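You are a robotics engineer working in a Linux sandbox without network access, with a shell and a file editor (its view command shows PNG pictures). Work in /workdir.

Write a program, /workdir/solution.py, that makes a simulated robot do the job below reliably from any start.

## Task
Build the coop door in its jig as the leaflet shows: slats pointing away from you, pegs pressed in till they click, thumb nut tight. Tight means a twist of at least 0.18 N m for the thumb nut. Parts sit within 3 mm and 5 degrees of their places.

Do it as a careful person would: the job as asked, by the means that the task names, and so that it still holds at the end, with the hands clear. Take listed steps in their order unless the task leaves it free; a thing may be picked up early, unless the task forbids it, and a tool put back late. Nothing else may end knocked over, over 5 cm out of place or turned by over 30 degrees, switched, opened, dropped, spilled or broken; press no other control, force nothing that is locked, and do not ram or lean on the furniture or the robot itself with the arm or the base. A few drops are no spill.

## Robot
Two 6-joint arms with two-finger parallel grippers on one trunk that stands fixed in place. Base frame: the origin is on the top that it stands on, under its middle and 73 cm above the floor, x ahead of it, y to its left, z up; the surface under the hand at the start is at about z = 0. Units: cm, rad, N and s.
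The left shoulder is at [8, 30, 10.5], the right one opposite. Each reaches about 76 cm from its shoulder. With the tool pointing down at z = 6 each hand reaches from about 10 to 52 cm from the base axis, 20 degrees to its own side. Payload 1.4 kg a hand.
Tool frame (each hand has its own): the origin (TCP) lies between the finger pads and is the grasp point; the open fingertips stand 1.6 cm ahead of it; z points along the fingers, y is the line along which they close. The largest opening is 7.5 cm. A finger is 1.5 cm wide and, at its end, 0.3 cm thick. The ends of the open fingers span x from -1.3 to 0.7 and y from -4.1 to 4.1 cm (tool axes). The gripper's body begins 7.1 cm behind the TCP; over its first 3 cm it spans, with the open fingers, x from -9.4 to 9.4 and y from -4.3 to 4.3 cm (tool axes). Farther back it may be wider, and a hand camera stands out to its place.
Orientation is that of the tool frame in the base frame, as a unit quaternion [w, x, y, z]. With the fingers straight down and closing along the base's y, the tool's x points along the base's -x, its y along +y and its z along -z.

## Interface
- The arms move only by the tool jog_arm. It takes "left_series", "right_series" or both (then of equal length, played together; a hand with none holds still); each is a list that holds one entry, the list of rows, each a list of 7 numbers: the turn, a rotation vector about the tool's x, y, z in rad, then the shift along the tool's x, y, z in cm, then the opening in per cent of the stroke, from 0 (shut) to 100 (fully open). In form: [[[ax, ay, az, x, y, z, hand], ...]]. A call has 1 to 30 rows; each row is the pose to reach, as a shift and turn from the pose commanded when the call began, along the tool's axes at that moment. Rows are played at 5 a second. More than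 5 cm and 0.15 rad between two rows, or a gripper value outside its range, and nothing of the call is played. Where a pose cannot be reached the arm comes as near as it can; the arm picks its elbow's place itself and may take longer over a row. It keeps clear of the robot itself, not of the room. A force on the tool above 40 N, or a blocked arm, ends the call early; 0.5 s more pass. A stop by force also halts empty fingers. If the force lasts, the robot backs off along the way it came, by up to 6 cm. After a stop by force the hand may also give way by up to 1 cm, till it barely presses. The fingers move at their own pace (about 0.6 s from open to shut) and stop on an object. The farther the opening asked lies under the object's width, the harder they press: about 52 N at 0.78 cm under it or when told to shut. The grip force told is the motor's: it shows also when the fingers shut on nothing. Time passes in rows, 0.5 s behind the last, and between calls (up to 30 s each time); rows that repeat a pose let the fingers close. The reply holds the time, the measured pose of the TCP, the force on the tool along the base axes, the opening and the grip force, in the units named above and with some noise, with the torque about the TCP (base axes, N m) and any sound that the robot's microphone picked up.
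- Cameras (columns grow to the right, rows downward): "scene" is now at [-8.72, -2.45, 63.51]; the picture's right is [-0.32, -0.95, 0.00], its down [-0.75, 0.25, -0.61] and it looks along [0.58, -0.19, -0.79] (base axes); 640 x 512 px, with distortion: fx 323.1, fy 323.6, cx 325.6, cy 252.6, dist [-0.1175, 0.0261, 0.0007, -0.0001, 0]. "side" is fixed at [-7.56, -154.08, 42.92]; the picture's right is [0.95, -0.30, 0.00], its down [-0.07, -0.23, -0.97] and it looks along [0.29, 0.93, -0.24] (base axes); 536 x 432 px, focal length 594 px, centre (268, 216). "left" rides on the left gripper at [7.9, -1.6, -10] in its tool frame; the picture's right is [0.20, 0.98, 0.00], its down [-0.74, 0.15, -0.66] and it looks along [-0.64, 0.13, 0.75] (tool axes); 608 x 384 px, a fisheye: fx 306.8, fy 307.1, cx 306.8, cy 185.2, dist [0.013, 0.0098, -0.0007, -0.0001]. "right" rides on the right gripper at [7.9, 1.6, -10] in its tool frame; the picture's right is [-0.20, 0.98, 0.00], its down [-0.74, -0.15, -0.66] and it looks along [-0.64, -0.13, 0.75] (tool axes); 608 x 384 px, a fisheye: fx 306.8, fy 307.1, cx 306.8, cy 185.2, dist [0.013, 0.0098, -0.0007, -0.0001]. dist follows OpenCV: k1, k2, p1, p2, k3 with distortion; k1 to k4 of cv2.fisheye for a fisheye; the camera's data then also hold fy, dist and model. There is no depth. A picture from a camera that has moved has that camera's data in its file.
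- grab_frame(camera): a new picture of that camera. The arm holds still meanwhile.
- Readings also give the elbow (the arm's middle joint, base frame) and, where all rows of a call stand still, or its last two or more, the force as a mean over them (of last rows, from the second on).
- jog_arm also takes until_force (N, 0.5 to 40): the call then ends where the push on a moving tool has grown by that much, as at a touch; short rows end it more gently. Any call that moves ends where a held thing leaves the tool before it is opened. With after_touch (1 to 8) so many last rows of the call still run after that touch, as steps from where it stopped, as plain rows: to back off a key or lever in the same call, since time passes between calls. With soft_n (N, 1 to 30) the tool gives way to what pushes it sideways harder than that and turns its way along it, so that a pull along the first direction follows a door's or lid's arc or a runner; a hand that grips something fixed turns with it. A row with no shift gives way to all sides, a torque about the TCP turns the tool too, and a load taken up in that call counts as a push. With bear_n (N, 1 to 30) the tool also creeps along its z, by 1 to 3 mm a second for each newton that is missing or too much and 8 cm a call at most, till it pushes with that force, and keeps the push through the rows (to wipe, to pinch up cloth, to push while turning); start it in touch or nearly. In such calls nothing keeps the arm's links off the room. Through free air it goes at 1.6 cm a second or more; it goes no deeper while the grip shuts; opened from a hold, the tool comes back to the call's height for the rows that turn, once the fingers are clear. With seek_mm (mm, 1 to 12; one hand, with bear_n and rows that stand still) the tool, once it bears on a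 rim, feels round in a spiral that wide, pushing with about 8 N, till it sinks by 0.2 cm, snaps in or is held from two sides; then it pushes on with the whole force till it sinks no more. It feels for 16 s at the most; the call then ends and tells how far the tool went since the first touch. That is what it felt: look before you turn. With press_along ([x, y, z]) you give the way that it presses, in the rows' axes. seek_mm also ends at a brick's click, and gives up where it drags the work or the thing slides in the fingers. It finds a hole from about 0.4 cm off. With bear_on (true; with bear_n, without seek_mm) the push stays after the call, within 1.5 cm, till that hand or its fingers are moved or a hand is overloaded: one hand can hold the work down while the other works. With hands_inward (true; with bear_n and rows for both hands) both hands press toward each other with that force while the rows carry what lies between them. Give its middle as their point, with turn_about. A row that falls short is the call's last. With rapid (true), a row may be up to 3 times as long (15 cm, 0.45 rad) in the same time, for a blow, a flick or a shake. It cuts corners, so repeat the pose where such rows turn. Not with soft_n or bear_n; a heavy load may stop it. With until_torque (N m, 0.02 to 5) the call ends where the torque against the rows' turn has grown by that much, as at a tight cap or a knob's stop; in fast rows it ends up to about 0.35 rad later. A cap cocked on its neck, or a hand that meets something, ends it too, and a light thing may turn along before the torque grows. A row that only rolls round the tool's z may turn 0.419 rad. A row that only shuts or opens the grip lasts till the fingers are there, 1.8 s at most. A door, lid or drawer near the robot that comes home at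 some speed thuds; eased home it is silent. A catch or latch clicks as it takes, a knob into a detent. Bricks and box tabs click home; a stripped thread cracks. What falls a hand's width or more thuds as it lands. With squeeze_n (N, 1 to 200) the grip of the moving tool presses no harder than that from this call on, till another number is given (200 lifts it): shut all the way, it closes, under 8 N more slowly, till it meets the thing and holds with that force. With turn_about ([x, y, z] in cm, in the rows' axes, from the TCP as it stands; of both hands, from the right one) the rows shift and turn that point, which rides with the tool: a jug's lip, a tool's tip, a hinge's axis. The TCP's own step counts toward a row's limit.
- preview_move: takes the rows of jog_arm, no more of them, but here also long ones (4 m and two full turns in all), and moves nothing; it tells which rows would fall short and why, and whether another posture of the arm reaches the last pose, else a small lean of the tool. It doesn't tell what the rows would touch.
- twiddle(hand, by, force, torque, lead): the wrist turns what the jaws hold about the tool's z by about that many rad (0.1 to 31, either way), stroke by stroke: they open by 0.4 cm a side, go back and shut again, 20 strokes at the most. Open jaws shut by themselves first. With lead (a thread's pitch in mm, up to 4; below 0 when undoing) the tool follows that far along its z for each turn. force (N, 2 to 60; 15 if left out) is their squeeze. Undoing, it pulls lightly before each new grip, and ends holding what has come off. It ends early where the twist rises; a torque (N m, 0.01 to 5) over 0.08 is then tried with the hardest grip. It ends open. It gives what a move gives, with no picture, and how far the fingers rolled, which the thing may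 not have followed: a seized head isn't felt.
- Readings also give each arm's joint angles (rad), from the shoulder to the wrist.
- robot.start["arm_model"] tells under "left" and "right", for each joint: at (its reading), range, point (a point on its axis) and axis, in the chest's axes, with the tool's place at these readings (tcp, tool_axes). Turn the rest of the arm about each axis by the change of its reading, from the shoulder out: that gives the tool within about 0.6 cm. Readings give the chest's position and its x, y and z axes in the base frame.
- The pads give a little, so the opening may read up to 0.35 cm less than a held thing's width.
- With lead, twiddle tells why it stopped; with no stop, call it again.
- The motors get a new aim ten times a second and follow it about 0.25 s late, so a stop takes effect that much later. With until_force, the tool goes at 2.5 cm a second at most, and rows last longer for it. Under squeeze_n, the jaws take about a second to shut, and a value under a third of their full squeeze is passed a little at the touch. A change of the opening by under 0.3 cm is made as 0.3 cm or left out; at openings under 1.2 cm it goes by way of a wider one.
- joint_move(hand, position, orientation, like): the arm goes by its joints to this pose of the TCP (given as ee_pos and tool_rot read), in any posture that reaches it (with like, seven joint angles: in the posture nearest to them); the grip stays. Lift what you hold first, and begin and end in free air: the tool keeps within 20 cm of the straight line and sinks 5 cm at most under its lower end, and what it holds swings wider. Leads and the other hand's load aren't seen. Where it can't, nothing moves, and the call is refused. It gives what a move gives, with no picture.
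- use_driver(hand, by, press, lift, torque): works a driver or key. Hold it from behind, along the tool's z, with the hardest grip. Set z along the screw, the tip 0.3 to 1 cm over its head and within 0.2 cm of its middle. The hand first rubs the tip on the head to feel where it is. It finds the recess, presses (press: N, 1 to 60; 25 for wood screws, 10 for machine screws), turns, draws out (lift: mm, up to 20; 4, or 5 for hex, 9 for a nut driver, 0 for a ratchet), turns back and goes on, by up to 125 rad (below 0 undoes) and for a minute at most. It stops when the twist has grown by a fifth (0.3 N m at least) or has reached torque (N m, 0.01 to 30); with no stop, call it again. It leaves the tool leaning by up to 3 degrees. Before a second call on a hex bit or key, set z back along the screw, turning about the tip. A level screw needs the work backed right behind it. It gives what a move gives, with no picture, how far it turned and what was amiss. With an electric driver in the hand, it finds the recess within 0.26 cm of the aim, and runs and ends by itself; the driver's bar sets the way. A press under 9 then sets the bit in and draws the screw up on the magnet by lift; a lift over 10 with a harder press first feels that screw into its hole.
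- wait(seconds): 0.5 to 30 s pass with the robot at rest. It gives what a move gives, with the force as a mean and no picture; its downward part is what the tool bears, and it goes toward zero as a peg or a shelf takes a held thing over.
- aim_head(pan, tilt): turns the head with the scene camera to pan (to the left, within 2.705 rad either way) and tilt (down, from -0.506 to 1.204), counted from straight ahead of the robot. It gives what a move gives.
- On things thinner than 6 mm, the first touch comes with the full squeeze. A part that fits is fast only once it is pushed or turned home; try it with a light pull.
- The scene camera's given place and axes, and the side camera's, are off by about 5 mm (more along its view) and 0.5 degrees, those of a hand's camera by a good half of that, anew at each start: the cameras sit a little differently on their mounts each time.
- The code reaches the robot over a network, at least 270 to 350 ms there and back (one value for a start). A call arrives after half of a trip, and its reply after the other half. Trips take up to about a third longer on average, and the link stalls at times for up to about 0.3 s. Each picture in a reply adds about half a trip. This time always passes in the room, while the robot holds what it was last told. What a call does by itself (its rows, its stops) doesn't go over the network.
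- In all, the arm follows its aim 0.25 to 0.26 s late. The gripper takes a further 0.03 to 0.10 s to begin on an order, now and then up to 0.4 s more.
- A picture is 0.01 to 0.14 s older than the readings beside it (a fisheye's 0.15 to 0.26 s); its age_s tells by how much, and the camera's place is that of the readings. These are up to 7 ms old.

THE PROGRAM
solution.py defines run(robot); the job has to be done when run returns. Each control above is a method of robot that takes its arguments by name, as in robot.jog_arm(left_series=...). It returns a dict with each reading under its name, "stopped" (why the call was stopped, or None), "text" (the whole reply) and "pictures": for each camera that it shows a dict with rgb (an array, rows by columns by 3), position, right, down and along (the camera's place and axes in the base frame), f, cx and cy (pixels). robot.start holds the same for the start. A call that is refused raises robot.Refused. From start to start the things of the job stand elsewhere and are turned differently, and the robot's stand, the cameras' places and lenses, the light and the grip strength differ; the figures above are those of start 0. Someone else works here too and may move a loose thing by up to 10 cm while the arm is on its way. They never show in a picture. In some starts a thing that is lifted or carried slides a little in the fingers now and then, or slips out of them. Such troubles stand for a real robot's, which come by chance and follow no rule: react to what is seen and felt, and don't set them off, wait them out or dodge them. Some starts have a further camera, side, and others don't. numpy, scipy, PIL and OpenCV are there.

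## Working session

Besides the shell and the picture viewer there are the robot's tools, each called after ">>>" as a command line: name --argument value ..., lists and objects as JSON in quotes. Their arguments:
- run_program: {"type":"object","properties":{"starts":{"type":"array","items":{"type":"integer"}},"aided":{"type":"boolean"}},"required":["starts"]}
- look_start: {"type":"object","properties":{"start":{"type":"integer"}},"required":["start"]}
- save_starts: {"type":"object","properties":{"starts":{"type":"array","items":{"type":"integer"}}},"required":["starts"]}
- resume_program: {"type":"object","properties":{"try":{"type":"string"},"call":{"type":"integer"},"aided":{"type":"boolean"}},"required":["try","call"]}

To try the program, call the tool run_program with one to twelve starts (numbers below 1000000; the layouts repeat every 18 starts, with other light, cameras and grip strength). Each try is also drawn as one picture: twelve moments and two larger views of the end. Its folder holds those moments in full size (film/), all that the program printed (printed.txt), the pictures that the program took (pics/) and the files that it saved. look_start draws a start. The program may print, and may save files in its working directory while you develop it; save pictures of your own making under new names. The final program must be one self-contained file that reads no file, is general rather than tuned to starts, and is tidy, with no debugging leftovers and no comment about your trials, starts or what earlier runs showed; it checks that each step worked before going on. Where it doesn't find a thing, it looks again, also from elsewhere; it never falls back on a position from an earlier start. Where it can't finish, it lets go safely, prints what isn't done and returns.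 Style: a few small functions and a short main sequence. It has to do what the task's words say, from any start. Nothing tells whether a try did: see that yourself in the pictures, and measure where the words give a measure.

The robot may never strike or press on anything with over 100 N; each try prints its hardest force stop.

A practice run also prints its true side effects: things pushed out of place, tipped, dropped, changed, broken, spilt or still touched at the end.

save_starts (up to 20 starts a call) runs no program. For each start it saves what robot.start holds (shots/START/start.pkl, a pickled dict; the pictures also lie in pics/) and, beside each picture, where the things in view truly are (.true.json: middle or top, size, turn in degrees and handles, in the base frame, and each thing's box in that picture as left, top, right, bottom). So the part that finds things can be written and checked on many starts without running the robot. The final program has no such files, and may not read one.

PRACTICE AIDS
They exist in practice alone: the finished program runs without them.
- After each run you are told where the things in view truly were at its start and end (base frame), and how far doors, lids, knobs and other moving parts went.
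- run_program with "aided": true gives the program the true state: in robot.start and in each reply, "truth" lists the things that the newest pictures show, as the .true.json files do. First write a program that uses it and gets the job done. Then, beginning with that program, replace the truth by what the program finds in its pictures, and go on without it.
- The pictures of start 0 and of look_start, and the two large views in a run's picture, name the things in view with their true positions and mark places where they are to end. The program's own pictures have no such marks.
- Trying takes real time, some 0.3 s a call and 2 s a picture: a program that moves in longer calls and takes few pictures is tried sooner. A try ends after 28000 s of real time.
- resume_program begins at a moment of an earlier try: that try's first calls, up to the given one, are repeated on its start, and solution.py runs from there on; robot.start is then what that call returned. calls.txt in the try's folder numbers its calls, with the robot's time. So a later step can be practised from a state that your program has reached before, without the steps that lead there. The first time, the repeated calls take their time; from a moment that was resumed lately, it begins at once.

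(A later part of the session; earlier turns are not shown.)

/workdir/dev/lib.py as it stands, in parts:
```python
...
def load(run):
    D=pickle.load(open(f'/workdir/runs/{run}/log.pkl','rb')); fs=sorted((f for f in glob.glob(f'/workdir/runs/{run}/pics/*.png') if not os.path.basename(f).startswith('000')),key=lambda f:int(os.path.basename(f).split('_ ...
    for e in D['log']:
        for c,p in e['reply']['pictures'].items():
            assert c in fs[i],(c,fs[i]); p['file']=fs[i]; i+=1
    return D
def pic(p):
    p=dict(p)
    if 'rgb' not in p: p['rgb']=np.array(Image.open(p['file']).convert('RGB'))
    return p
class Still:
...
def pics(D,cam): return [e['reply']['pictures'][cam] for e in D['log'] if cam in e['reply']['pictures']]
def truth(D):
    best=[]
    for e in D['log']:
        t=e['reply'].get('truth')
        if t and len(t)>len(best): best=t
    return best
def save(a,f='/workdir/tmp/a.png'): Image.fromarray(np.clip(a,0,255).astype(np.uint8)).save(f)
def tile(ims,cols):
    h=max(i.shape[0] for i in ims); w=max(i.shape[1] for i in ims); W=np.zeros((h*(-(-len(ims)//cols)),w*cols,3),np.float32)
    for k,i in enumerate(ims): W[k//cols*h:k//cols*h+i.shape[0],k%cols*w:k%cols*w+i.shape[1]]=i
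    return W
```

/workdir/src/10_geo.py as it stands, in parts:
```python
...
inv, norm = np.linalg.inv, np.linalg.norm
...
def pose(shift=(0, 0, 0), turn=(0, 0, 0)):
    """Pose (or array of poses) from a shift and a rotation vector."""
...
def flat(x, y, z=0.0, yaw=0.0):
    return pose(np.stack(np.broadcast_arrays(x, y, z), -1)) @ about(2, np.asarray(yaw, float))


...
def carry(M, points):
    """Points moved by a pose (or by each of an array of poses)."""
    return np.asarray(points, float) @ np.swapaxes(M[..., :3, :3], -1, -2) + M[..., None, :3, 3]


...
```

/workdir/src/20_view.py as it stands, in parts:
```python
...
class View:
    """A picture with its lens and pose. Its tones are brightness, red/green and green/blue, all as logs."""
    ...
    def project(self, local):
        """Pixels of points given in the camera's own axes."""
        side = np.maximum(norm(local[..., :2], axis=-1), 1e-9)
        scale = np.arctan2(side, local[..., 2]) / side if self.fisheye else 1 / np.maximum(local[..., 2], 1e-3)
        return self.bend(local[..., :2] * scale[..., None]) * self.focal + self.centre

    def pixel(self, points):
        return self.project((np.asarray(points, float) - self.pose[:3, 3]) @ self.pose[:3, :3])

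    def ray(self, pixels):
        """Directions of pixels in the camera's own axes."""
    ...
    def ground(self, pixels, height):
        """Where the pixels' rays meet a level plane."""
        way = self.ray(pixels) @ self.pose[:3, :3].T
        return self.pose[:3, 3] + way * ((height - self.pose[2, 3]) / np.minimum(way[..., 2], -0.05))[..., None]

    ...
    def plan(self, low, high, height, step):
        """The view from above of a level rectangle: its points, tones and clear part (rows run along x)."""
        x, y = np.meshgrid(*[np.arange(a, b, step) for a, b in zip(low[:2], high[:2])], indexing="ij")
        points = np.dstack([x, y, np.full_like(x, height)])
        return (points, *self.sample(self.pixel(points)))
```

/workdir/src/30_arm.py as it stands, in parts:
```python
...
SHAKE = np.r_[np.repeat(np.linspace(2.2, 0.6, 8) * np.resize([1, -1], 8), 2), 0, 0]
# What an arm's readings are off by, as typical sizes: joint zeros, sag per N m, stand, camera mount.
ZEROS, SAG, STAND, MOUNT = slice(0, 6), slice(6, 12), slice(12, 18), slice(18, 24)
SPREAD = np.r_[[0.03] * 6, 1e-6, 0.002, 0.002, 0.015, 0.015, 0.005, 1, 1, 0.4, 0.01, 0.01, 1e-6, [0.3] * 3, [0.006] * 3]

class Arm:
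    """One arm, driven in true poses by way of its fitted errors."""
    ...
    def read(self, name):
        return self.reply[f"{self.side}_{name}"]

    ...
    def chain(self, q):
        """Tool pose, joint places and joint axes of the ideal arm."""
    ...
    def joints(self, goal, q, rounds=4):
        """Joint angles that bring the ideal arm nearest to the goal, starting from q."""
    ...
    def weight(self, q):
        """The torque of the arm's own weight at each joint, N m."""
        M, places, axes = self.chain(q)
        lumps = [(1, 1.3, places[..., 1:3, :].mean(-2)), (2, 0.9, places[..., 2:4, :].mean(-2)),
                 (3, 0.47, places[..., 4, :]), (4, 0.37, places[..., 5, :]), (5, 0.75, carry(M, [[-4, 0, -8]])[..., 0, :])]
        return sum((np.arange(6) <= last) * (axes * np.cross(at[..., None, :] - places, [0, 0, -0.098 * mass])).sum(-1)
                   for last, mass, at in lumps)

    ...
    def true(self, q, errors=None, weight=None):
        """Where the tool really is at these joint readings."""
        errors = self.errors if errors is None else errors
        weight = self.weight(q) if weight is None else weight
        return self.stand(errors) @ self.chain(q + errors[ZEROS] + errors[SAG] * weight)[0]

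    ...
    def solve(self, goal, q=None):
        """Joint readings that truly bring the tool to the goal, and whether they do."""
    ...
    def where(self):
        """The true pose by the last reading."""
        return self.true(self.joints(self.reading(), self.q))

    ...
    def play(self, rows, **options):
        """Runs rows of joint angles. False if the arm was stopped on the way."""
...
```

View /workdir/tmp/a.png

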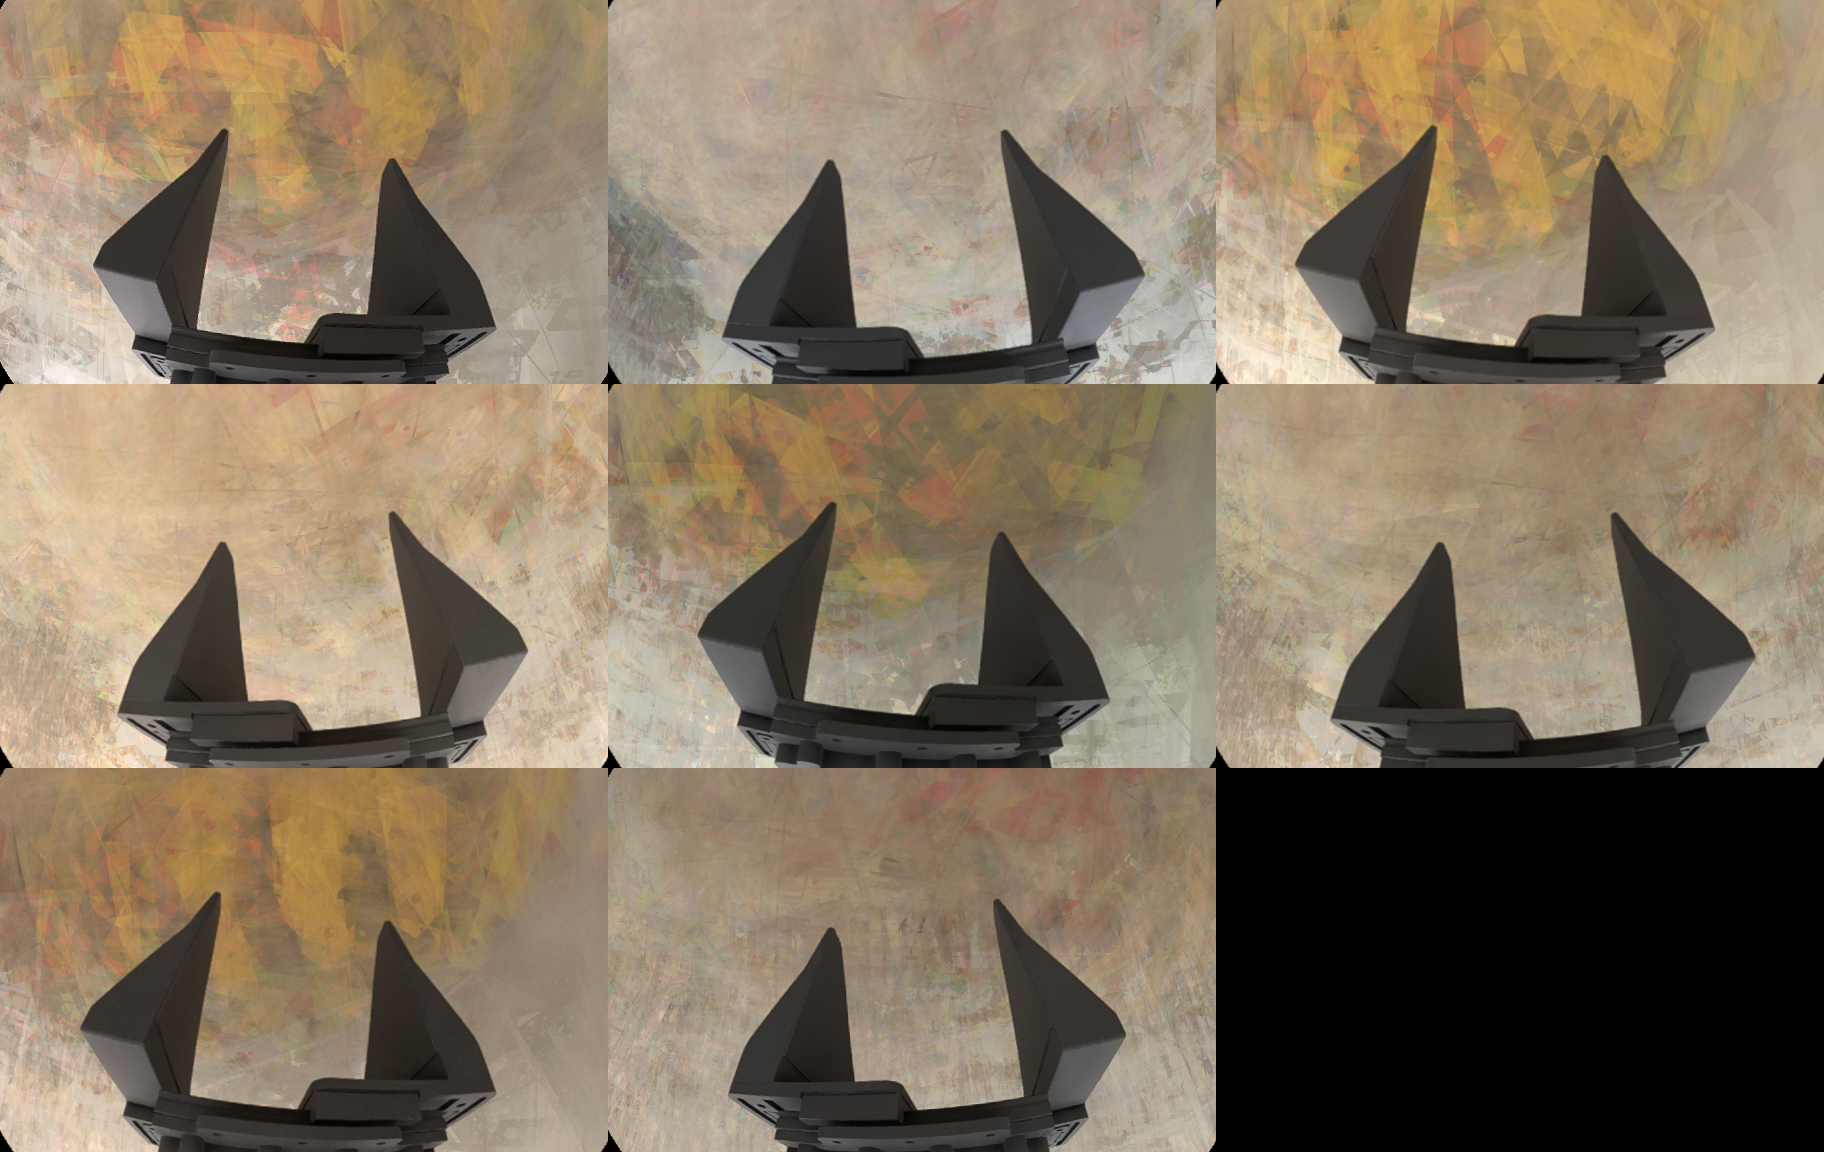

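```bash
cd /workdir && cat > src/15_things.py <<'E'
# ---------------------------------------------------------------- the things, in their own axes

TABLE = np.array([[-6, -80], [76, 42]])
FRAME_TOP, SLAT_THICK, BLOCK_TOP = 3.4, 1.2, 2.2
DOOR_TOP = FRAME_TOP + SLAT_THICK
GROOVES = 6.2 * (np.arange(4) - 1.5)
HOLES = np.array([[x, y, FRAME_TOP] for x in (9.5, -9.5) for y in GROOVES])


E
cat > src/40_calib.py <<'E'
# ---------------------------------------------------------------- measuring the arms' errors

FINGERTIPS = np.array([[0.7, -3.9, 1.6], [0.7, 3.9, 1.6]])


def table_tone(view):
    """The commonest colour on the table top."""
    _, tones, clear = view.plan(*TABLE, 0, 0.7)
    bins = np.arange(0.04, 0.45, 0.005)
    count = ndimage.gaussian_filter(np.histogram2d(*tones[clear][:, 1:].T, bins=[bins, bins])[0], 3, mode="constant")
    return np.r_[0, bins[list(np.unravel_index(count.argmax(), count.shape))]].astype(np.float32)


def surface_height(ring):
    """The height of the surface with these tones, or None if it is no plain, known one."""
    _, red, yellow = np.median(ring, 0)
    if (np.ptp(np.percentile(ring, [4, 96], axis=0), axis=0) > [0.45, 0.2, 0.3]).any():
        return None
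    for height, fits in ((FRAME_TOP, red > 0.3), (SLAT_THICK, yellow > 0.3 and 0 < red < 0.2),
                         (BLOCK_TOP, -0.2 < red < -0.03 and -0.25 < yellow < -0.06), (0.0, max(abs(red), abs(yellow)) < 0.05)):
        if fits:
            return height


def find_dots(view, middle, reach=24, step=0.08):
    """Holes and knots: their pixels, and the heights of the surfaces they lie in."""
    points, tones, clear = view.plan(middle - reach, middle + reach, middle[2], step)
    eye = view.pose[:3, 3]
    clear &= norm(points[..., :2] - eye[:2], axis=2) < 1.9 * (eye[2] - middle[2])
    light = np.ascontiguousarray(tones[..., 0])
    depth = cv2.morphologyEx(light, cv2.MORPH_BLACKHAT, np.ones((int(1.6 / step) | 1,) * 2, np.uint8))
    labels = ndimage.label((depth > 0.3) & (depth > 0.45 * ndimage.maximum_filter(depth, int(0.9 / step))))[0]
    dots, pad = [], int(0.5 / step)
    for number, box in enumerate(ndimage.find_objects(labels), 1):
        sizes = [(s.stop - s.start) * step for s in box]
        box = tuple(slice(max(s.start - pad, 0), s.stop + pad) for s in box)
        if not (0.25 < min(sizes) and max(sizes) < min(1.4, 1.5 * min(sizes)) and clear[box].all()):
            continue
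        away = ndimage.distance_transform_edt(labels[box] != number) * step
        ring = tones[box][(away > 0.25) & (away < 0.45)]
        height = surface_height(ring) if depth[box][away == 0].max() > 0.45 else None
        if height is not None:
            dark = np.clip(1 - np.exp(light[box] - np.median(ring[:, 0])) - 0.15, 0, 0.4) * (away < 0.2)
            if dark.any():
                dots.append([*view.pixel((points[box] * dark[..., None]).sum((0, 1)) / dark.sum()), height])
    return np.reshape(dots, (-1, 3))


def match_dots(seen, known, reach, near):
    """For each seen dot the index of the known one (or -1), after the common shift that pairs the most."""
    if not len(seen):
        return np.zeros(0, int)
    gaps = (known - seen[:, None]) * [1, 1, 50]
    shifts = np.r_[np.zeros((1, 3)), gaps[norm(gaps, axis=2) < reach]]
    misses = norm(gaps - shifts[:, None, None], axis=3)
    best = misses[(np.minimum(misses.min(2), near).sum(1) + 0.15 * norm(shifts, axis=1)).argmin()]
    return np.where(best.min(1) < near, best.argmin(1), -1)


def find_fingertips(arm, views):
    """The pixels of the open fingers' ends, from what stays dark in all the views."""
    light = np.percentile([view.rgb.mean(2) for view in views], 75, axis=0)
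    tips = []
    for u, v in views[0].project(carry(inv(arm.mount), FINGERTIPS)).astype(int):
        patch = cv2.resize(light[v - 22:v + 23, u - 22:u + 23], None, fx=5, fy=5, interpolation=cv2.INTER_CUBIC)
        labels = ndimage.label(patch < (np.median(patch[:25]) + np.percentile(patch[-25:], 10)) / 2)[0]
        rows, columns = np.nonzero(labels == np.bincount(labels[labels > 0]).argmax())
        tips.append([u - 22.4 + columns[rows < rows.min() + 10].mean() / 5, v - 22.4 + rows.min() / 5])
    return np.array(tips)


def fit_errors(arm, views, sights, marks, tips):
    """Fits the arm's errors so that all sights (view, mark, pixel) of each mark agree. Returns the misses in pixels."""
    which, mark, pixels = sights[:, 0].astype(int), sights[:, 1].astype(int), sights[:, 2:]
    q, lens = np.array([view.q for view in views]), views[0]
    weight, rays, free = arm.weight(q), lens.ray(pixels), np.unique(mark[mark >= len(HOLES)])
    trust = np.ones(len(sights))

    def misses(errors):
        eyes = (arm.true(q, errors, weight) @ arm.eye(errors))[which]
        way = np.einsum("nij,nj->ni", eyes[:, :3, :3], rays)
        far = (marks[mark, 2] - eyes[:, 2, 3]) / way[:, 2]
        share = trust / far ** 4
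        for axis in (0, 1):
            spots = eyes[:, axis, 3] + far * way[:, axis]
            marks[free, axis] = np.bincount(mark, share * spots)[free] / np.bincount(mark, share)[free]
        return lens.project(np.einsum("nji,nj->ni", eyes[:, :3, :3], marks[mark] - eyes[:, :3, 3])) - pixels

    def residuals(x):
        fingers = lens.project(carry(inv(arm.eye(x * SPREAD)), FINGERTIPS)) - tips
        return np.r_[(misses(x * SPREAD) * np.sqrt(trust)[:, None]).ravel() / 0.7, fingers.ravel() / 0.7, x]

    for scale in (6, 2, 1.2):
        arm.errors = SPREAD * least_squares(residuals, arm.errors / SPREAD, max_nfev=3).x
        trust = 1 / (1 + (norm(misses(arm.errors), axis=1) / scale) ** 2)
    return norm(misses(arm.errors), axis=1)


def calibrate(arm, views, frame):
    """Fits the arm's errors to the dots in its views, taking them in one by one. The first ones show the frame."""
    marks, sights, tips = carry(frame, HOLES), np.zeros((0, 4)), find_fingertips(arm, views)
    misses = np.zeros(0)
    for number, view in enumerate(views):
        view.pose = arm.true(view.q) @ arm.eye()
        dots = find_dots(view, view.ground(view.centre - [0, 70], SLAT_THICK))
        seen = view.ground(dots[:, :2], dots[:, 2])
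        pairs = match_dots(seen, marks, *((4.5, 1.5) if number < 2 else (2.0, 0.8)))
        for dot, place, mark in zip(dots, seen, pairs):
            if mark < 0 and dot[2] != FRAME_TOP and abs(place[0] - frame[0, 3]) + 0 >= 0:
                mark, marks = len(marks), np.r_[marks, [place]]
            if mark >= 0:
                sights = np.r_[sights, [[number, mark, *dot[:2]]]]
        if len(sights):
            misses = fit_errors(arm, views, sights, marks, tips)
    for view in views:
        view.pose = arm.true(view.q) @ arm.eye()
    return marks, sights, misses, tips


E
cat > tmp/c2.py <<'E'
exec(open('/workdir/dev/lib.py').read())
def calib(run,side,frame=flat(37,-19)):
    D=load(run); a=Arm(Still(D['start']),side); V=[View(pic(p)) for p in pics(D,side)]
    for v in V:
        v.q=a.solve(v.pose@inv(a.mount))[0]; v.q=a.joints(v.pose@inv(a.mount),v.q)
    tone=np.median([table_tone(v) for v in V],0)
    for v in V: v.tones-=tone
    return D,a,V,calibrate(a,V,frame)
if __name__=='__main__':
  OUT={}
  for run in('009_start2','009_start16','009_start17','009_start8'):
    for side in('left','right'):
        t=time.time(); D,a,V,(marks,S,m,tips)=calib(run,side); e=a.errors
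        multi=np.bincount(S[:,1].astype(int))[S[:,1].astype(int)]>1
        print(run,side,'t %.1f'%(time.time()-t),'n',multi.sum(),len(S),'med %.2f p90 %.2f'%(np.median(m[multi]),np.percentile(m[multi],90)),'tips',(V[0].project(carry(inv(a.eye()),FINGERTIPS))-tips).ravel())
        print('    z',np.degrees(e[ZEROS]),'sag',np.degrees(e[SAG]),'stand',e[12:15],np.degrees(e[15:17]),'mount',e[18:21],np.degrees(e[21:]))
        print('    per view',[(int((multi&(S[:,0]==i)).sum()),round(float(np.median(m[multi&(S[:,0]==i)])),1)) if (multi&(S[:,0]==i)).any() else 0 for i in range(len(V))])
        OUT[run,side]=(a.errors,marks)
  pickle.dump(OUT,open('tmp/cal3.pkl','wb'))
E
python3 tmp/c2.py
```

```text
009_start2 left t 2.7 n 58 61 med 0.28 p90 0.50 tips [ 0.44  0.1  -0.53  0.09]
    z [ 0.35 -0.15  0.37 -1.6   0.68  2.13] sag [-0.    0.04  0.01  0.27  0.86  0.  ] stand [-0.35  0.14  0.07] [ 0.04 -0.72] mount [-0.03 -0.11 -0.  ] [-0.2  -0.12 -0.11]
    per view [(6, 0.5), (4, 0.2), (3, 0.6), (6, 0.3), (4, 0.4), (6, 0.2), (4, 0.1), (4, 0.4), (6, 0.3), (2, 0.2), (2, 0.3), (6, 0.2), 0, (5, 0.3)]
009_start2 right t 4.6 n 120 126 med 0.43 p90 0.95 tips [-0.25 -0.5  -0.09 -0.54]
    z [ 0.48  0.08 -0.26  0.67  1.78  1.04] sag [ 0.    0.03 -0.05  0.71  1.52  0.  ] stand [ 0.16  0.21 -0.22] [ 0.13 -0.61] mount [-0.03 -0.48  0.73] [-0.39 -0.01 -0.03]
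    per view [(7, 0.3), (5, 0.8), (6, 0.4), (4, 0.8), (4, 0.5), (4, 1.4), (3, 0.2), (4, 0.4), (11, 0.4), (3, 0.9), (10, 0.2), (2, 2.0), (11, 0.4), (7, 0.4), (4, 0.7), (10, 0.5), (2, 0.2), 0, (8, 0.6), (9, 0.5), (6, 0.2)]
009_start16 left t 2.9 n 66 70 med 1.00 p90 3.81 tips [ 1.01  0.1  -0.59  0.31]
    z [-1.03  1.76 -2.78  8.54  0.48  5.41] sag [ 0.   -0.04 -0.05  0.97  0.71 -0.  ] stand [ 1.54 -6.   -1.05] [ 0.81 -0.62] mount [ 0.26 -0.04  0.29] [-0.03 -0.03  0.12]
    per view [(3, 1.1), (2, 1.4), (2, 0.6), (4, 3.9), (7, 1.0), (5, 1.3), (5, 0.6), (5, 1.4), (8, 0.7), (7, 0.9), (5, 4.9), (4, 0.6), (3, 0.3), (6, 0.4)]
009_start16 right t 4.4 n 102 109 med 0.43 p90 1.24 tips [-1.61 -0.91 -0.24 -0.28]
    z [-0.03  0.98 -0.4  -0.91 -0.4   5.29] sag [ 0.    0.01 -0.08  0.83  1.74 -0.  ] stand [-0.68 -0.43 -0.27] [-0.16 -1.6 ] mount [-0.06 -0.38  0.46] [-0.31  0.2   0.04]
    per view [(4, 0.2), (5, 0.4), (6, 0.5), (4, 0.9), (2, 1.1), (4, 0.7), (2, 0.5), (4, 0.4), (8, 0.4), (3, 0.9), (10, 0.4), (2, 1.0), (11, 0.4), (4, 0.8), (2, 2.4), (11, 0.4), (2, 0.4), 0, (7, 0.3), (8, 0.3), (3, 0.6)]
009_start17 left t 2.8 n 69 73 med 0.49 p90 1.17 tips [-0.51 -0.19  0.2  -0.1 ]
    z [ 0.49  0.2  -1.19  1.14  1.48 -1.46] sag [ 0.    0.04  0.01  0.42 -0.09  0.  ] stand [-0.07 -0.14 -0.25] [-0.16 -0.29] mount [-0.04  0.32  0.21] [-0.29  0.18 -0.01]
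    per view [(6, 0.8), (5, 0.2), (3, 1.0), (6, 2.9), (9, 0.6), (5, 0.6), (3, 0.3), (5, 0.5), (7, 0.5), (6, 0.3), (2, 0.5), (5, 0.4), (2, 0.7), (5, 0.4)]
009_start17 right t 3.8 n 122 128 med 0.42 p90 0.88 tips [-1.25 -0.66 -0.49  0.17]
    z [ 0.19  0.95 -0.99 -0.02  0.65  0.03] sag [-0.    0.02  0.04  0.48  1.33 -0.  ] stand [-0.22  0.08 -0.14] [ 0.03 -1.16] mount [-0.17 -0.37  0.69] [-0.23  0.02 -0.35]
    per view [(7, 0.2), (5, 0.5), (8, 0.4), (4, 0.7), (5, 0.4), (5, 1.1), (3, 0.4), (4, 0.1), (12, 0.4), (3, 0.2), (11, 0.3), (1, 0.2), (11, 0.5), (5, 0.4), (3, 0.6), (10, 0.3), (2, 0.3), 0, (8, 0.7), (8, 0.5), (7, 0.6)]
009_start8 left t 2.5 n 78 83 med 0.54 p90 1.06 tips [ 0.37  0.05 -0.18  0.15]
    z [ 0.58  0.02  0.7   4.12  0.37 -1.09] sag [ 0.    0.05 -0.06  0.63  0.14  0.  ] stand [ 2.22 -5.89 -0.25] [ 0.34 -0.87] mount [0.25 0.06 0.27] [-0.02  0.07  0.24]
    per view [(4, 0.4), (2, 0.2), (3, 0.5), (4, 1.6), (10, 0.5), (10, 0.5), (3, 0.9), (9, 0.5), (9, 0.5), (4, 1.2), (6, 0.6), (6, 0.3), 0, (8, 0.5)]
009_start8 right t 4.0 n 120 124 med 0.41 p90 1.00 tips [-0.91 -1.    0.16 -0.75]
    z [-0.06  1.01 -1.04  1.92 -0.2  -1.28] sag [-0.    0.   -0.04  0.88  1.63 -0.01] stand [ 0.41  0.17 -0.44] [ 0.14 -1.18] mount [ 0.12 -0.37  0.07] [-0.21 -0.01 -0.13]
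    per view [(7, 0.9), (5, 0.4), (7, 0.8), (5, 0.4), (4, 0.6), (6, 0.8), (3, 1.2), (6, 0.7), (10, 0.4), (1, 1.5), (9, 0.4), 0, (10, 0.3), (6, 0.2), (3, 0.4), (11, 0.4), (2, 0.4), (2, 0.7), (8, 0.2), (9, 0.4), (6, 0.5)]
```

```bash
cd /workdir && cat > tmp/c3.py <<'E'
exec(open('/workdir/tmp/c2.py').read().split("if __name__")[0])
DATA={}
for run in sys.argv[1:]:
    D,a,V,(marks,S,m,tips)=calib(run,'right')
    multi=(np.bincount(S[:,1].astype(int))[S[:,1].astype(int)]>1)&(m<4); S=S[multi]
    for v in V: v.rgb=v.tones=v.clear=None
    DATA[run]=dict(start={k:v for k,v in D['start'].items()},q=np.array([v.q for v in V]),S=S,marks=marks,tips=tips,errors=a.errors,truth=truth(D))
pickle.dump(DATA,open('tmp/cal4.pkl','wb'))
E
python3 tmp/c3.py 009_start2 009_start16 009_start17 009_start8
cat > tmp/c4.py <<'E'
exec(open('/workdir/dev/lib.py').read())
from scipy.sparse import lil_matrix
DATA=pickle.load(open('tmp/cal4.pkl','rb'))
PER={'zero':[.03]*6,'sag':[1e-6,.002,.002,.015,.015,.005],'shift':[1,1,.4],'tilt':[.01,.01],'mount':[.3]*3+[.006]*3,'scale':[.02]*6,'quad':[.02]*6,'gsign':[.004]*6,'f':[.01],'c':[2,2],'link':[.2]*6,'skew':[.01]*10}
SH={'ftop':[.3],'pitch':[.01,.01],'btop':[.3],'tip':[.3,.2,.3],'com':[3,2,3,.3],'knot':[.3]}
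for d in DATA.values():
    d['a']=Arm(Still(d['start']),'right'); d['lens']=View(d['start']['pictures']['right'])
def weight(a,q,com):
    M,places,axes=a.chain(q)
    lumps=[(1,1.3,places[...,1:3,:].mean(-2)),(2,.9,places[...,2:4,:].mean(-2)),(3,.47*(1+com[3]),places[...,4,:]),(4,.37,places[...,5,:]),(5,.75,carry(M,[np.array([-4,0,-8])+com[:3]])[...,0,:])]
    return sum((np.arange(6)<=last)*(axes*np.cross(at[...,None,:]-places,[0,0,-.098*mass])).sum(-1) for last,mass,at in lumps)
def un(x,names,T):
    p={k:np.zeros(len(v)) for k,v in T.items()}; i=0
    for k in names: n=len(T[k]); p[k]=x[i:i+n]*np.array(T[k]); i+=n
    return p
def res(d,p,s,full=False):
    a,q,S,lens=d['a'],d['q'],d['S'],d['lens']; g=weight(a,q,s['com']); dq=q-q.mean(0)
    qq=q+p['zero']+p['sag']*g+p['scale']*dq+p['quad']*dq*dq+p['gsign']*np.tanh(g/.02)
    B=pose(a.base+p['shift'],np.r_[p['tilt'],0])@pose(-a.base); X=a.mount@pose(p['mount'][:3],p['mount'][3:])
    M,pl,ax=a.chain(qq); M=M.copy(); dl=np.diff(pl,axis=1); dl/=norm(dl,axis=2,keepdims=True); M[:,:3,3]+=(dl*p['link'][:5,None]).sum(1)
    which,mark=S[:,0].astype(int),S[:,1].astype(int); eyes=(B@M@X)[which]
    marks=d['marks'].copy(); marks[:8]=carry(flat(37,-19),HOLES*np.r_[1+s['pitch'],1]+[0,0,s['ftop'][0]]); marks[marks[:,2]==2.2,2]+=s['btop']; marks[marks[:,2]==0,2]+=s['knot']
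    px=(S[:,2:]-lens.centre-p['c'])/(1+p['f'])+lens.centre
    way=np.einsum('nij,nj->ni',eyes[:,:3,:3],lens.ray(px)); far=(marks[mark,2]-eyes[:,2,3])/way[:,2]; sh=1/far**4; free=np.unique(mark[mark>=8])
    for k in(0,1): marks[free,k]=np.bincount(mark,sh*(eyes[:,k,3]+far*way[:,k]))[free]/np.bincount(mark,sh)[free]
    r=lens.project(np.einsum('nji,nj->ni',eyes[:,:3,:3],marks[mark]-eyes[:,:3,3]))-px
    t=lens.project(carry(inv(X),FINGERTIPS+s['tip']*[[1,-1,1],[1,1,1]]))-d['tips']
    return (r,t,marks) if full else np.r_[r.ravel()/.35,t.ravel()/.5]
def fit(per,sh,verbose=True):
    n=sum(len(PER[k]) for k in per); m=sum(len(SH[k]) for k in sh); N=len(DATA)
    def parts(x): return [un(x[m+i*n:m+(i+1)*n],per,PER) for i in range(N)],un(x[:m],sh,SH)
    def f(x):
        P,s=parts(x); r=np.concatenate([res(d,p,s) for d,p in zip(DATA.values(),P)]); r=np.sign(r)*np.sqrt(8*(np.sqrt(1+r*r/4)-1)); return np.r_[r,x]
    x=np.zeros(m+N*n); L=[len(res(d,p,parts(x)[1])) for d,p in zip(DATA.values(),parts(x)[0])]; o=np.r_[0,np.cumsum(L)]
    for it in range(9):
        r=f(x); Jm=np.zeros((len(r),len(x))); Jm[o[-1]:]=np.eye(len(x))
        for k in range(m): y=x.copy(); y[k]+=1e-5; Jm[:,k]=(f(y)-r)/1e-5
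        for k in range(n):
            y=x.copy(); y[m+k::n]+=1e-5; dd=(f(y)-r)/1e-5
            for i in range(N): Jm[o[i]:o[i+1],m+i*n+k]=dd[o[i]:o[i+1]]
        x=x-np.linalg.lstsq(Jm,r,rcond=None)[0]*(.7 if it>2 else 1)
    P,s=parts(x); R=[norm(res(d,p,s,True)[0],axis=1) for d,p in zip(DATA.values(),P)]
    print(per[3:],sh,'cost %.0f'%(f(x)@f(x)),'med',[round(float(np.median(r)),2) for r in R],{k:s[k] for k in sh})
    if verbose:
        for p in P: print('    ',*[f"{k} {np.degrees(p[k]) if k in('zero','sag','tilt','gsign') else np.r_[p[k][:3],np.degrees(p[k][3:])] if k=='mount' else p[k]*100 if k in('scale','quad','f') else p[k]}" for k in per])
    return P,s
if __name__=='__main__':
    B=['zero','sag','mount']
    fit(B+['shift','tilt'],['tip'])
    for sh in(['ftop','pitch','btop'],['com']): fit(B+['shift','tilt'],['tip']+sh)
    for ex in(['scale'],['scale','quad'],['gsign'],['f','c'],['link']): fit(B+['shift','tilt']+ex,['tip'],False)
E
python3 tmp/c4.py
```

```text
['shift', 'tilt'] ['tip'] cost 1335 med [0.4, 0.33, 0.38, 0.38] {'tip': array([-0.29,  0.11,  0.07])}
     zero [ 0.47 -0.15  0.02  0.74  1.78  0.81] sag [-0.    0.05 -0.09  0.53  0.79  0.01] mount [ 0.03 -0.27  0.55 -0.34 -0.18  0.12] shift [ 0.2   0.22 -0.53] tilt [ 0.15 -0.63]
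     zero [-0.08  0.75 -0.81 -0.6  -0.45  5.15] sag [-0.    0.05 -0.03  0.52  1.02 -0.  ] mount [ 0.03 -0.17  0.28 -0.31  0.03  0.05] shift [-0.63 -0.41 -0.67] tilt [-0.12 -1.7 ]
     zero [ 0.19  0.61 -1.21 -0.08  0.66 -0.07] sag [-0.    0.04  0.13  0.15  0.67  0.  ] mount [-0.11 -0.16  0.54 -0.12 -0.1  -0.31] shift [-0.19  0.08 -0.41] tilt [ 0.02 -1.18]
     zero [-0.07  0.62 -1.09  2.04 -0.21 -1.56] sag [ 0.    0.03 -0.01  0.59  0.82 -0.03] mount [ 0.21 -0.14 -0.12 -0.14 -0.23  0.04] shift [ 0.46  0.19 -0.82] tilt [ 0.15 -1.18]
['shift', 'tilt'] ['tip', 'ftop', 'pitch', 'btop'] cost 1299 med [0.4, 0.37, 0.39, 0.34] {'tip': array([-0.3 ,  0.09,  0.07]), 'ftop': array([0.1]), 'pitch': array([-0., -0.]), 'btop': array([0.])}
     zero [ 0.49 -0.34  0.48  0.65  1.78  0.82] sag [ 0.    0.07 -0.14  0.63  0.9   0.01] mount [ 0.03 -0.27  0.59 -0.34 -0.17  0.11] shift [ 0.27  0.23 -0.45] tilt [ 0.26 -0.67]
     zero [-0.06  0.57 -0.48 -0.68 -0.44  5.14] sag [ 0.    0.06 -0.05  0.58  1.12 -0.  ] mount [ 0.03 -0.17  0.32 -0.3   0.03  0.07] shift [-0.56 -0.4  -0.59] tilt [-0.   -1.74]
     zero [ 0.21  0.42 -0.77 -0.15  0.66 -0.07] sag [0.   0.06 0.08 0.26 0.79 0.  ] mount [-0.11 -0.16  0.58 -0.12 -0.1  -0.31] shift [-0.12  0.09 -0.35] tilt [ 0.14 -1.23]
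     zero [-0.06  0.48 -0.71  1.93 -0.21 -1.55] sag [ 0.    0.05 -0.04  0.66  0.92 -0.03] mount [ 0.2  -0.14 -0.08 -0.13 -0.22  0.04] shift [ 0.52  0.19 -0.72] tilt [ 0.25 -1.23]
['shift', 'tilt'] ['tip', 'com'] cost 1276 med [0.38, 0.33, 0.37, 0.36] {'tip': array([ 0.01, -0.03, -0.38]), 'com': array([ 5.17, -6.13,  2.46, -0.05])}
     zero [ 0.48 -0.19 -0.83  0.98  1.79  0.72] sag [ 0.    0.05  0.04  0.29  0.45 -0.2 ] mount [ 0.03 -0.21  0.5  -0.17 -0.43  0.04] shift [ 0.19  0.23 -0.7 ] tilt [ 0.13 -0.68]
     zero [-0.02  0.71 -0.58 -0.68 -0.38  5.03] sag [-0.    0.05 -0.06  0.49  0.7  -0.51] mount [ 0.05 -0.13  0.21 -0.14 -0.36 -0.03] shift [-0.63 -0.42 -0.7 ] tilt [-0.12 -1.72]
     zero [ 0.2   0.54 -1.18 -0.12  0.67 -0.05] sag [-0.    0.05  0.13  0.13  0.49 -0.12] mount [-0.11 -0.13  0.51  0.06 -0.31 -0.49] shift [-0.2   0.08 -0.47] tilt [-0.   -1.23]
     zero [-0.07  0.55 -1.41  2.23 -0.21 -1.75] sag [ 0.    0.03  0.03  0.43  0.57 -0.25] mount [ 0.21 -0.09 -0.19  0.05 -0.58  0.02] shift [ 0.46  0.2  -0.96] tilt [ 0.13 -1.18]
['shift', 'tilt', 'scale'] ['tip'] cost 1257 med [0.38, 0.35, 0.35, 0.35] {'tip': array([-0.29,  0.11,  0.11])}
['shift', 'tilt', 'scale', 'quad'] ['tip'] cost 1081 med [0.31, 0.29, 0.26, 0.33] {'tip': array([-0.29,  0.1 ,  0.08])}
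['shift', 'tilt', 'gsign'] ['tip'] cost 1095 med [0.35, 0.3, 0.29, 0.32] {'tip': array([-0.27,  0.1 , -0.05])}
['shift', 'tilt', 'f', 'c'] ['tip'] cost 1265 med [0.42, 0.37, 0.39, 0.38] {'tip': array([-0.02,  0.01, -0.21])}
['shift', 'tilt', 'link'] ['tip'] cost 1260 med [0.42, 0.35, 0.35, 0.35] {'tip': array([-0.29,  0.11,  0.16])}
```

```bash
cd /workdir && python3 - <<'E'
s=open('src/40_calib.py').read()
s=s.replace("FINGERTIPS = np.array([[0.7, -3.9, 1.6], [0.7, 3.9, 1.6]])","FINGERTIPS = np.array([[0.6, -3.92, 1.45], [0.6, 3.92, 1.45]])")
s=s.replace(" and abs(place[0] - frame[0, 3]) + 0 >= 0","")
s=s.replace("""        seen = view.ground(dots""","""        dots = dots[(dots[:, 2] != FRAME_TOP) | (arm.side == "right")]
        seen = view.ground(dots""")
s=s.replace("""        if len(sights):
""","""        if len(sights) > 2:
""")
open('src/40_calib.py','w').write(s)
s=open('src/30_arm.py').read()
s=s.replace("""joint zeros, sag per N m, stand, camera mount.
ZEROS, SAG, STAND, MOUNT = slice(0, 6), slice(6, 12), slice(12, 18), slice(18, 24)
SPREAD = np.r_[[0.03] * 6, 1e-6, 0.002, 0.002, 0.015, 0.015, 0.005, 1, 1, 0.4, 0.01, 0.01, 1e-6, [0.3] * 3, [0.006] * 3]""","""joint zeros, sag per N m, stand, camera mount, play.
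ZEROS, SAG, STAND, MOUNT, PLAY = (slice(i, i + 6) for i in range(0, 30, 6))
SPREAD = np.r_[0.012, 0.02, 0.02, 0.04, 0.04, 0.05, 1e-6, 0.001, 0.001, 0.01, 0.01, 0.005, 0.6, 0.6, 0.5, 0.015, 0.015, 1e-6,
               [0.25] * 3, [0.005] * 3, [1e-6] * 3, [0.002] * 3]""")
s=s.replace("errors[SAG] * weight)[0]","errors[SAG] * weight + errors[PLAY] * np.tanh(weight / 0.05))[0]")
s=s.replace("carry(M, [[-4, 0, -8]])[..., 0, :])]","carry(M, [[-2, 0, -9]])[..., 0, :])]")
open('src/30_arm.py','w').write(s)
E
sed -i 's/np.degrees(e\[21:\]))/np.degrees(e[21:24]),np.degrees(e[27:]))/' tmp/c2.py; python3 tmp/c2.py | grep -v "per view"
cat > tmp/c5.py <<'E'
exec(open('/workdir/tmp/c2.py').read().split("if __name__")[0])
def rect(v,M,lo,hi,z,res):
    x,y=np.meshgrid(np.arange(lo[0],hi[0],res),np.arange(hi[1],lo[1],-res)); P=carry(M,np.dstack([x,y,np.full_like(x,z)]).reshape(-1,3)).reshape(*x.shape,3)
    uv=v.pixel(P).astype(np.float32); o=cv2.remap(v.rgb,uv[...,0],uv[...,1],cv2.INTER_CUBIC)
    for g in np.arange(np.ceil(lo[0]),hi[0]): c=int(round((g-lo[0])/res)); o[::6,min(c,o.shape[1]-1)]=(0,0,255) if g%5 else (255,0,0)
    for g in np.arange(np.ceil(lo[1]),hi[1]): c=int(round((hi[1]-g)/res)); o[min(c,o.shape[0]-1),::6]=(0,0,255) if g%5 else (255,0,0)
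    return o
def score(v,P):
    uv=v.pixel(P); ok=(uv[:,0]>3)&(uv[:,0]<604)&(uv[:,1]>3)&(uv[:,1]<380)
    if not ok.all(): return 1e3
    if (v.rgb[uv[:,1].astype(int),uv[:,0].astype(int)].max(1)<75).any(): return 500
    d=P-v.pose[:3,3]; return (norm(d,axis=1)**2/np.abs(d[:,2])).max()
ims=[]
if __name__=='__main__':
  for run,side,name,z,off in(('009_start8','right','brace',1.6,0),('009_start2','right','brace',1.6,0),('009_start16','right','brace',1.6,0),('009_start2','left','slat',1.2,90),('009_start17','left','slat',1.2,90)):
    D,a,V,_=calib(run,side); C=[]
    for t in truth(D):
        if name in t['name']:
            M=flat(*t['centre'][:2],0,t['yaw']+off); P=carry(M,[[x,y,z] for x in np.arange(-14,14.1,2) for y in(-1.3,1.3)])
            C+=[(score(v,P),i,M) for i,v in enumerate(V)]
    s,i,M=min(C,key=lambda c:c[0]); print(run,s,i); ims.append(rect(V[i],M,(-16,-3),(16,3),z,.018))
  save(tile(ims,1))
E
python3 tmp/c5.py
```

```text
009_start2 left t 3.0 n 46 49 med 0.30 p90 0.52 tips [ 0.51  0.28 -0.75  0.12]
    z [-0.    0.02  0.22 -1.41  0.63  2.12] sag [0.   0.05 0.01 0.15 0.21 0.  ] stand [ 0.   -0.   -0.29] [ 0.   -0.96] mount [-0.07  0.1  -0.14] [-0.1  -0.08 -0.06] [-0.01  0.01  0.01]
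009_start2 right t 4.8 n 118 123 med 0.32 p90 0.86 tips [ 0.67 -0.26 -0.43 -0.22]
    z [ 0.49 -0.21  0.27 -0.03  1.82  1.  ] sag [ 0.    0.05 -0.01  0.34  0.36  0.01] stand [ 0.15  0.22 -0.26] [ 0.1  -0.63] mount [-0.01 -0.24  0.52] [-0.11 -0.07 -0.02] [0.09 0.12 0.03]
009_start16 left t 2.9 n 63 67 med 0.75 p90 3.19 tips [ 0.72  0.09 -0.85  0.39]
    z [ 0.    0.36 -2.46  8.64  0.47  5.27] sag [ 0.    0.05 -0.01  0.52  0.35 -0.  ] stand [-0.   -0.   -1.34] [ 0.95 -0.37] mount [0.22 0.19 0.19] [0.17 0.11 0.14] [ 0.21 -0.02 -0.01]
009_start16 right t 4.6 n 101 111 med 0.38 p90 1.20 tips [-0.74 -0.65 -0.58  0.23]
    z [-0.05  0.59 -0.16 -1.37 -0.41  5.26] sag [-0.    0.04 -0.02  0.46  0.84 -0.01] stand [-0.66 -0.41 -0.43] [-0.19 -1.63] mount [-0.03 -0.13  0.25] [-0.03  0.11 -0.01] [ 0.05  0.07 -0.02]
009_start17 left t 2.8 n 55 59 med 0.35 p90 0.61 tips [-0.4   0.02  0.14  0.11]
    z [-0.    0.17 -0.49  0.59  1.51 -1.38] sag [-0.    0.03  0.01  0.21 -0.1   0.  ] stand [-0.    0.   -0.28] [-0.08 -0.43] mount [-0.04  0.52  0.08] [-0.18  0.07 -0.03] [0.08 0.04 0.01]
009_start17 right t 4.3 n 116 124 med 0.31 p90 0.57 tips [-0.5  -0.39 -0.88  0.5 ]
    z [ 0.22  0.48  0.08 -0.85  0.69 -0.05] sag [-0.    0.04  0.01  0.25  0.07  0.  ] stand [-0.22  0.08 -0.17] [-0.02 -1.12] mount [-0.14 -0.13  0.5 ] [ 0.06 -0.07 -0.28] [0.06 0.17 0.01]
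009_start8 left t 2.9 n 76 80 med 0.41 p90 0.86 tips [ 0.37  0.07 -0.37  0.34]
    z [ 0.   -0.16  0.26  4.57  0.37 -1.17] sag [ 0.    0.07 -0.01  0.31 -0.16  0.  ] stand [ 0.   0.  -0.7] [ 0.29 -0.99] mount [0.23 0.25 0.14] [0.01 0.12 0.19] [ 0.08 -0.07  0.01]
009_start8 right t 4.7 n 120 124 med 0.33 p90 0.91 tips [-0.03 -0.61 -0.07 -0.26]
    z [-0.05  0.59 -0.56  1.36 -0.17 -1.39] sag [ 0.    0.04  0.01  0.52  1.   -0.04] stand [ 0.44  0.19 -0.52] [ 0.14 -1.19] mount [ 0.14 -0.15 -0.13] [ 0.02 -0.09 -0.06] [ 0.09 -0.01 -0.09]
009_start8 500 0
009_start2 132.2177142680731 7
009_start16 130.6662354196144 7
009_start2 49.709288980274806 11
009_start17 64.13641658720925 8
```

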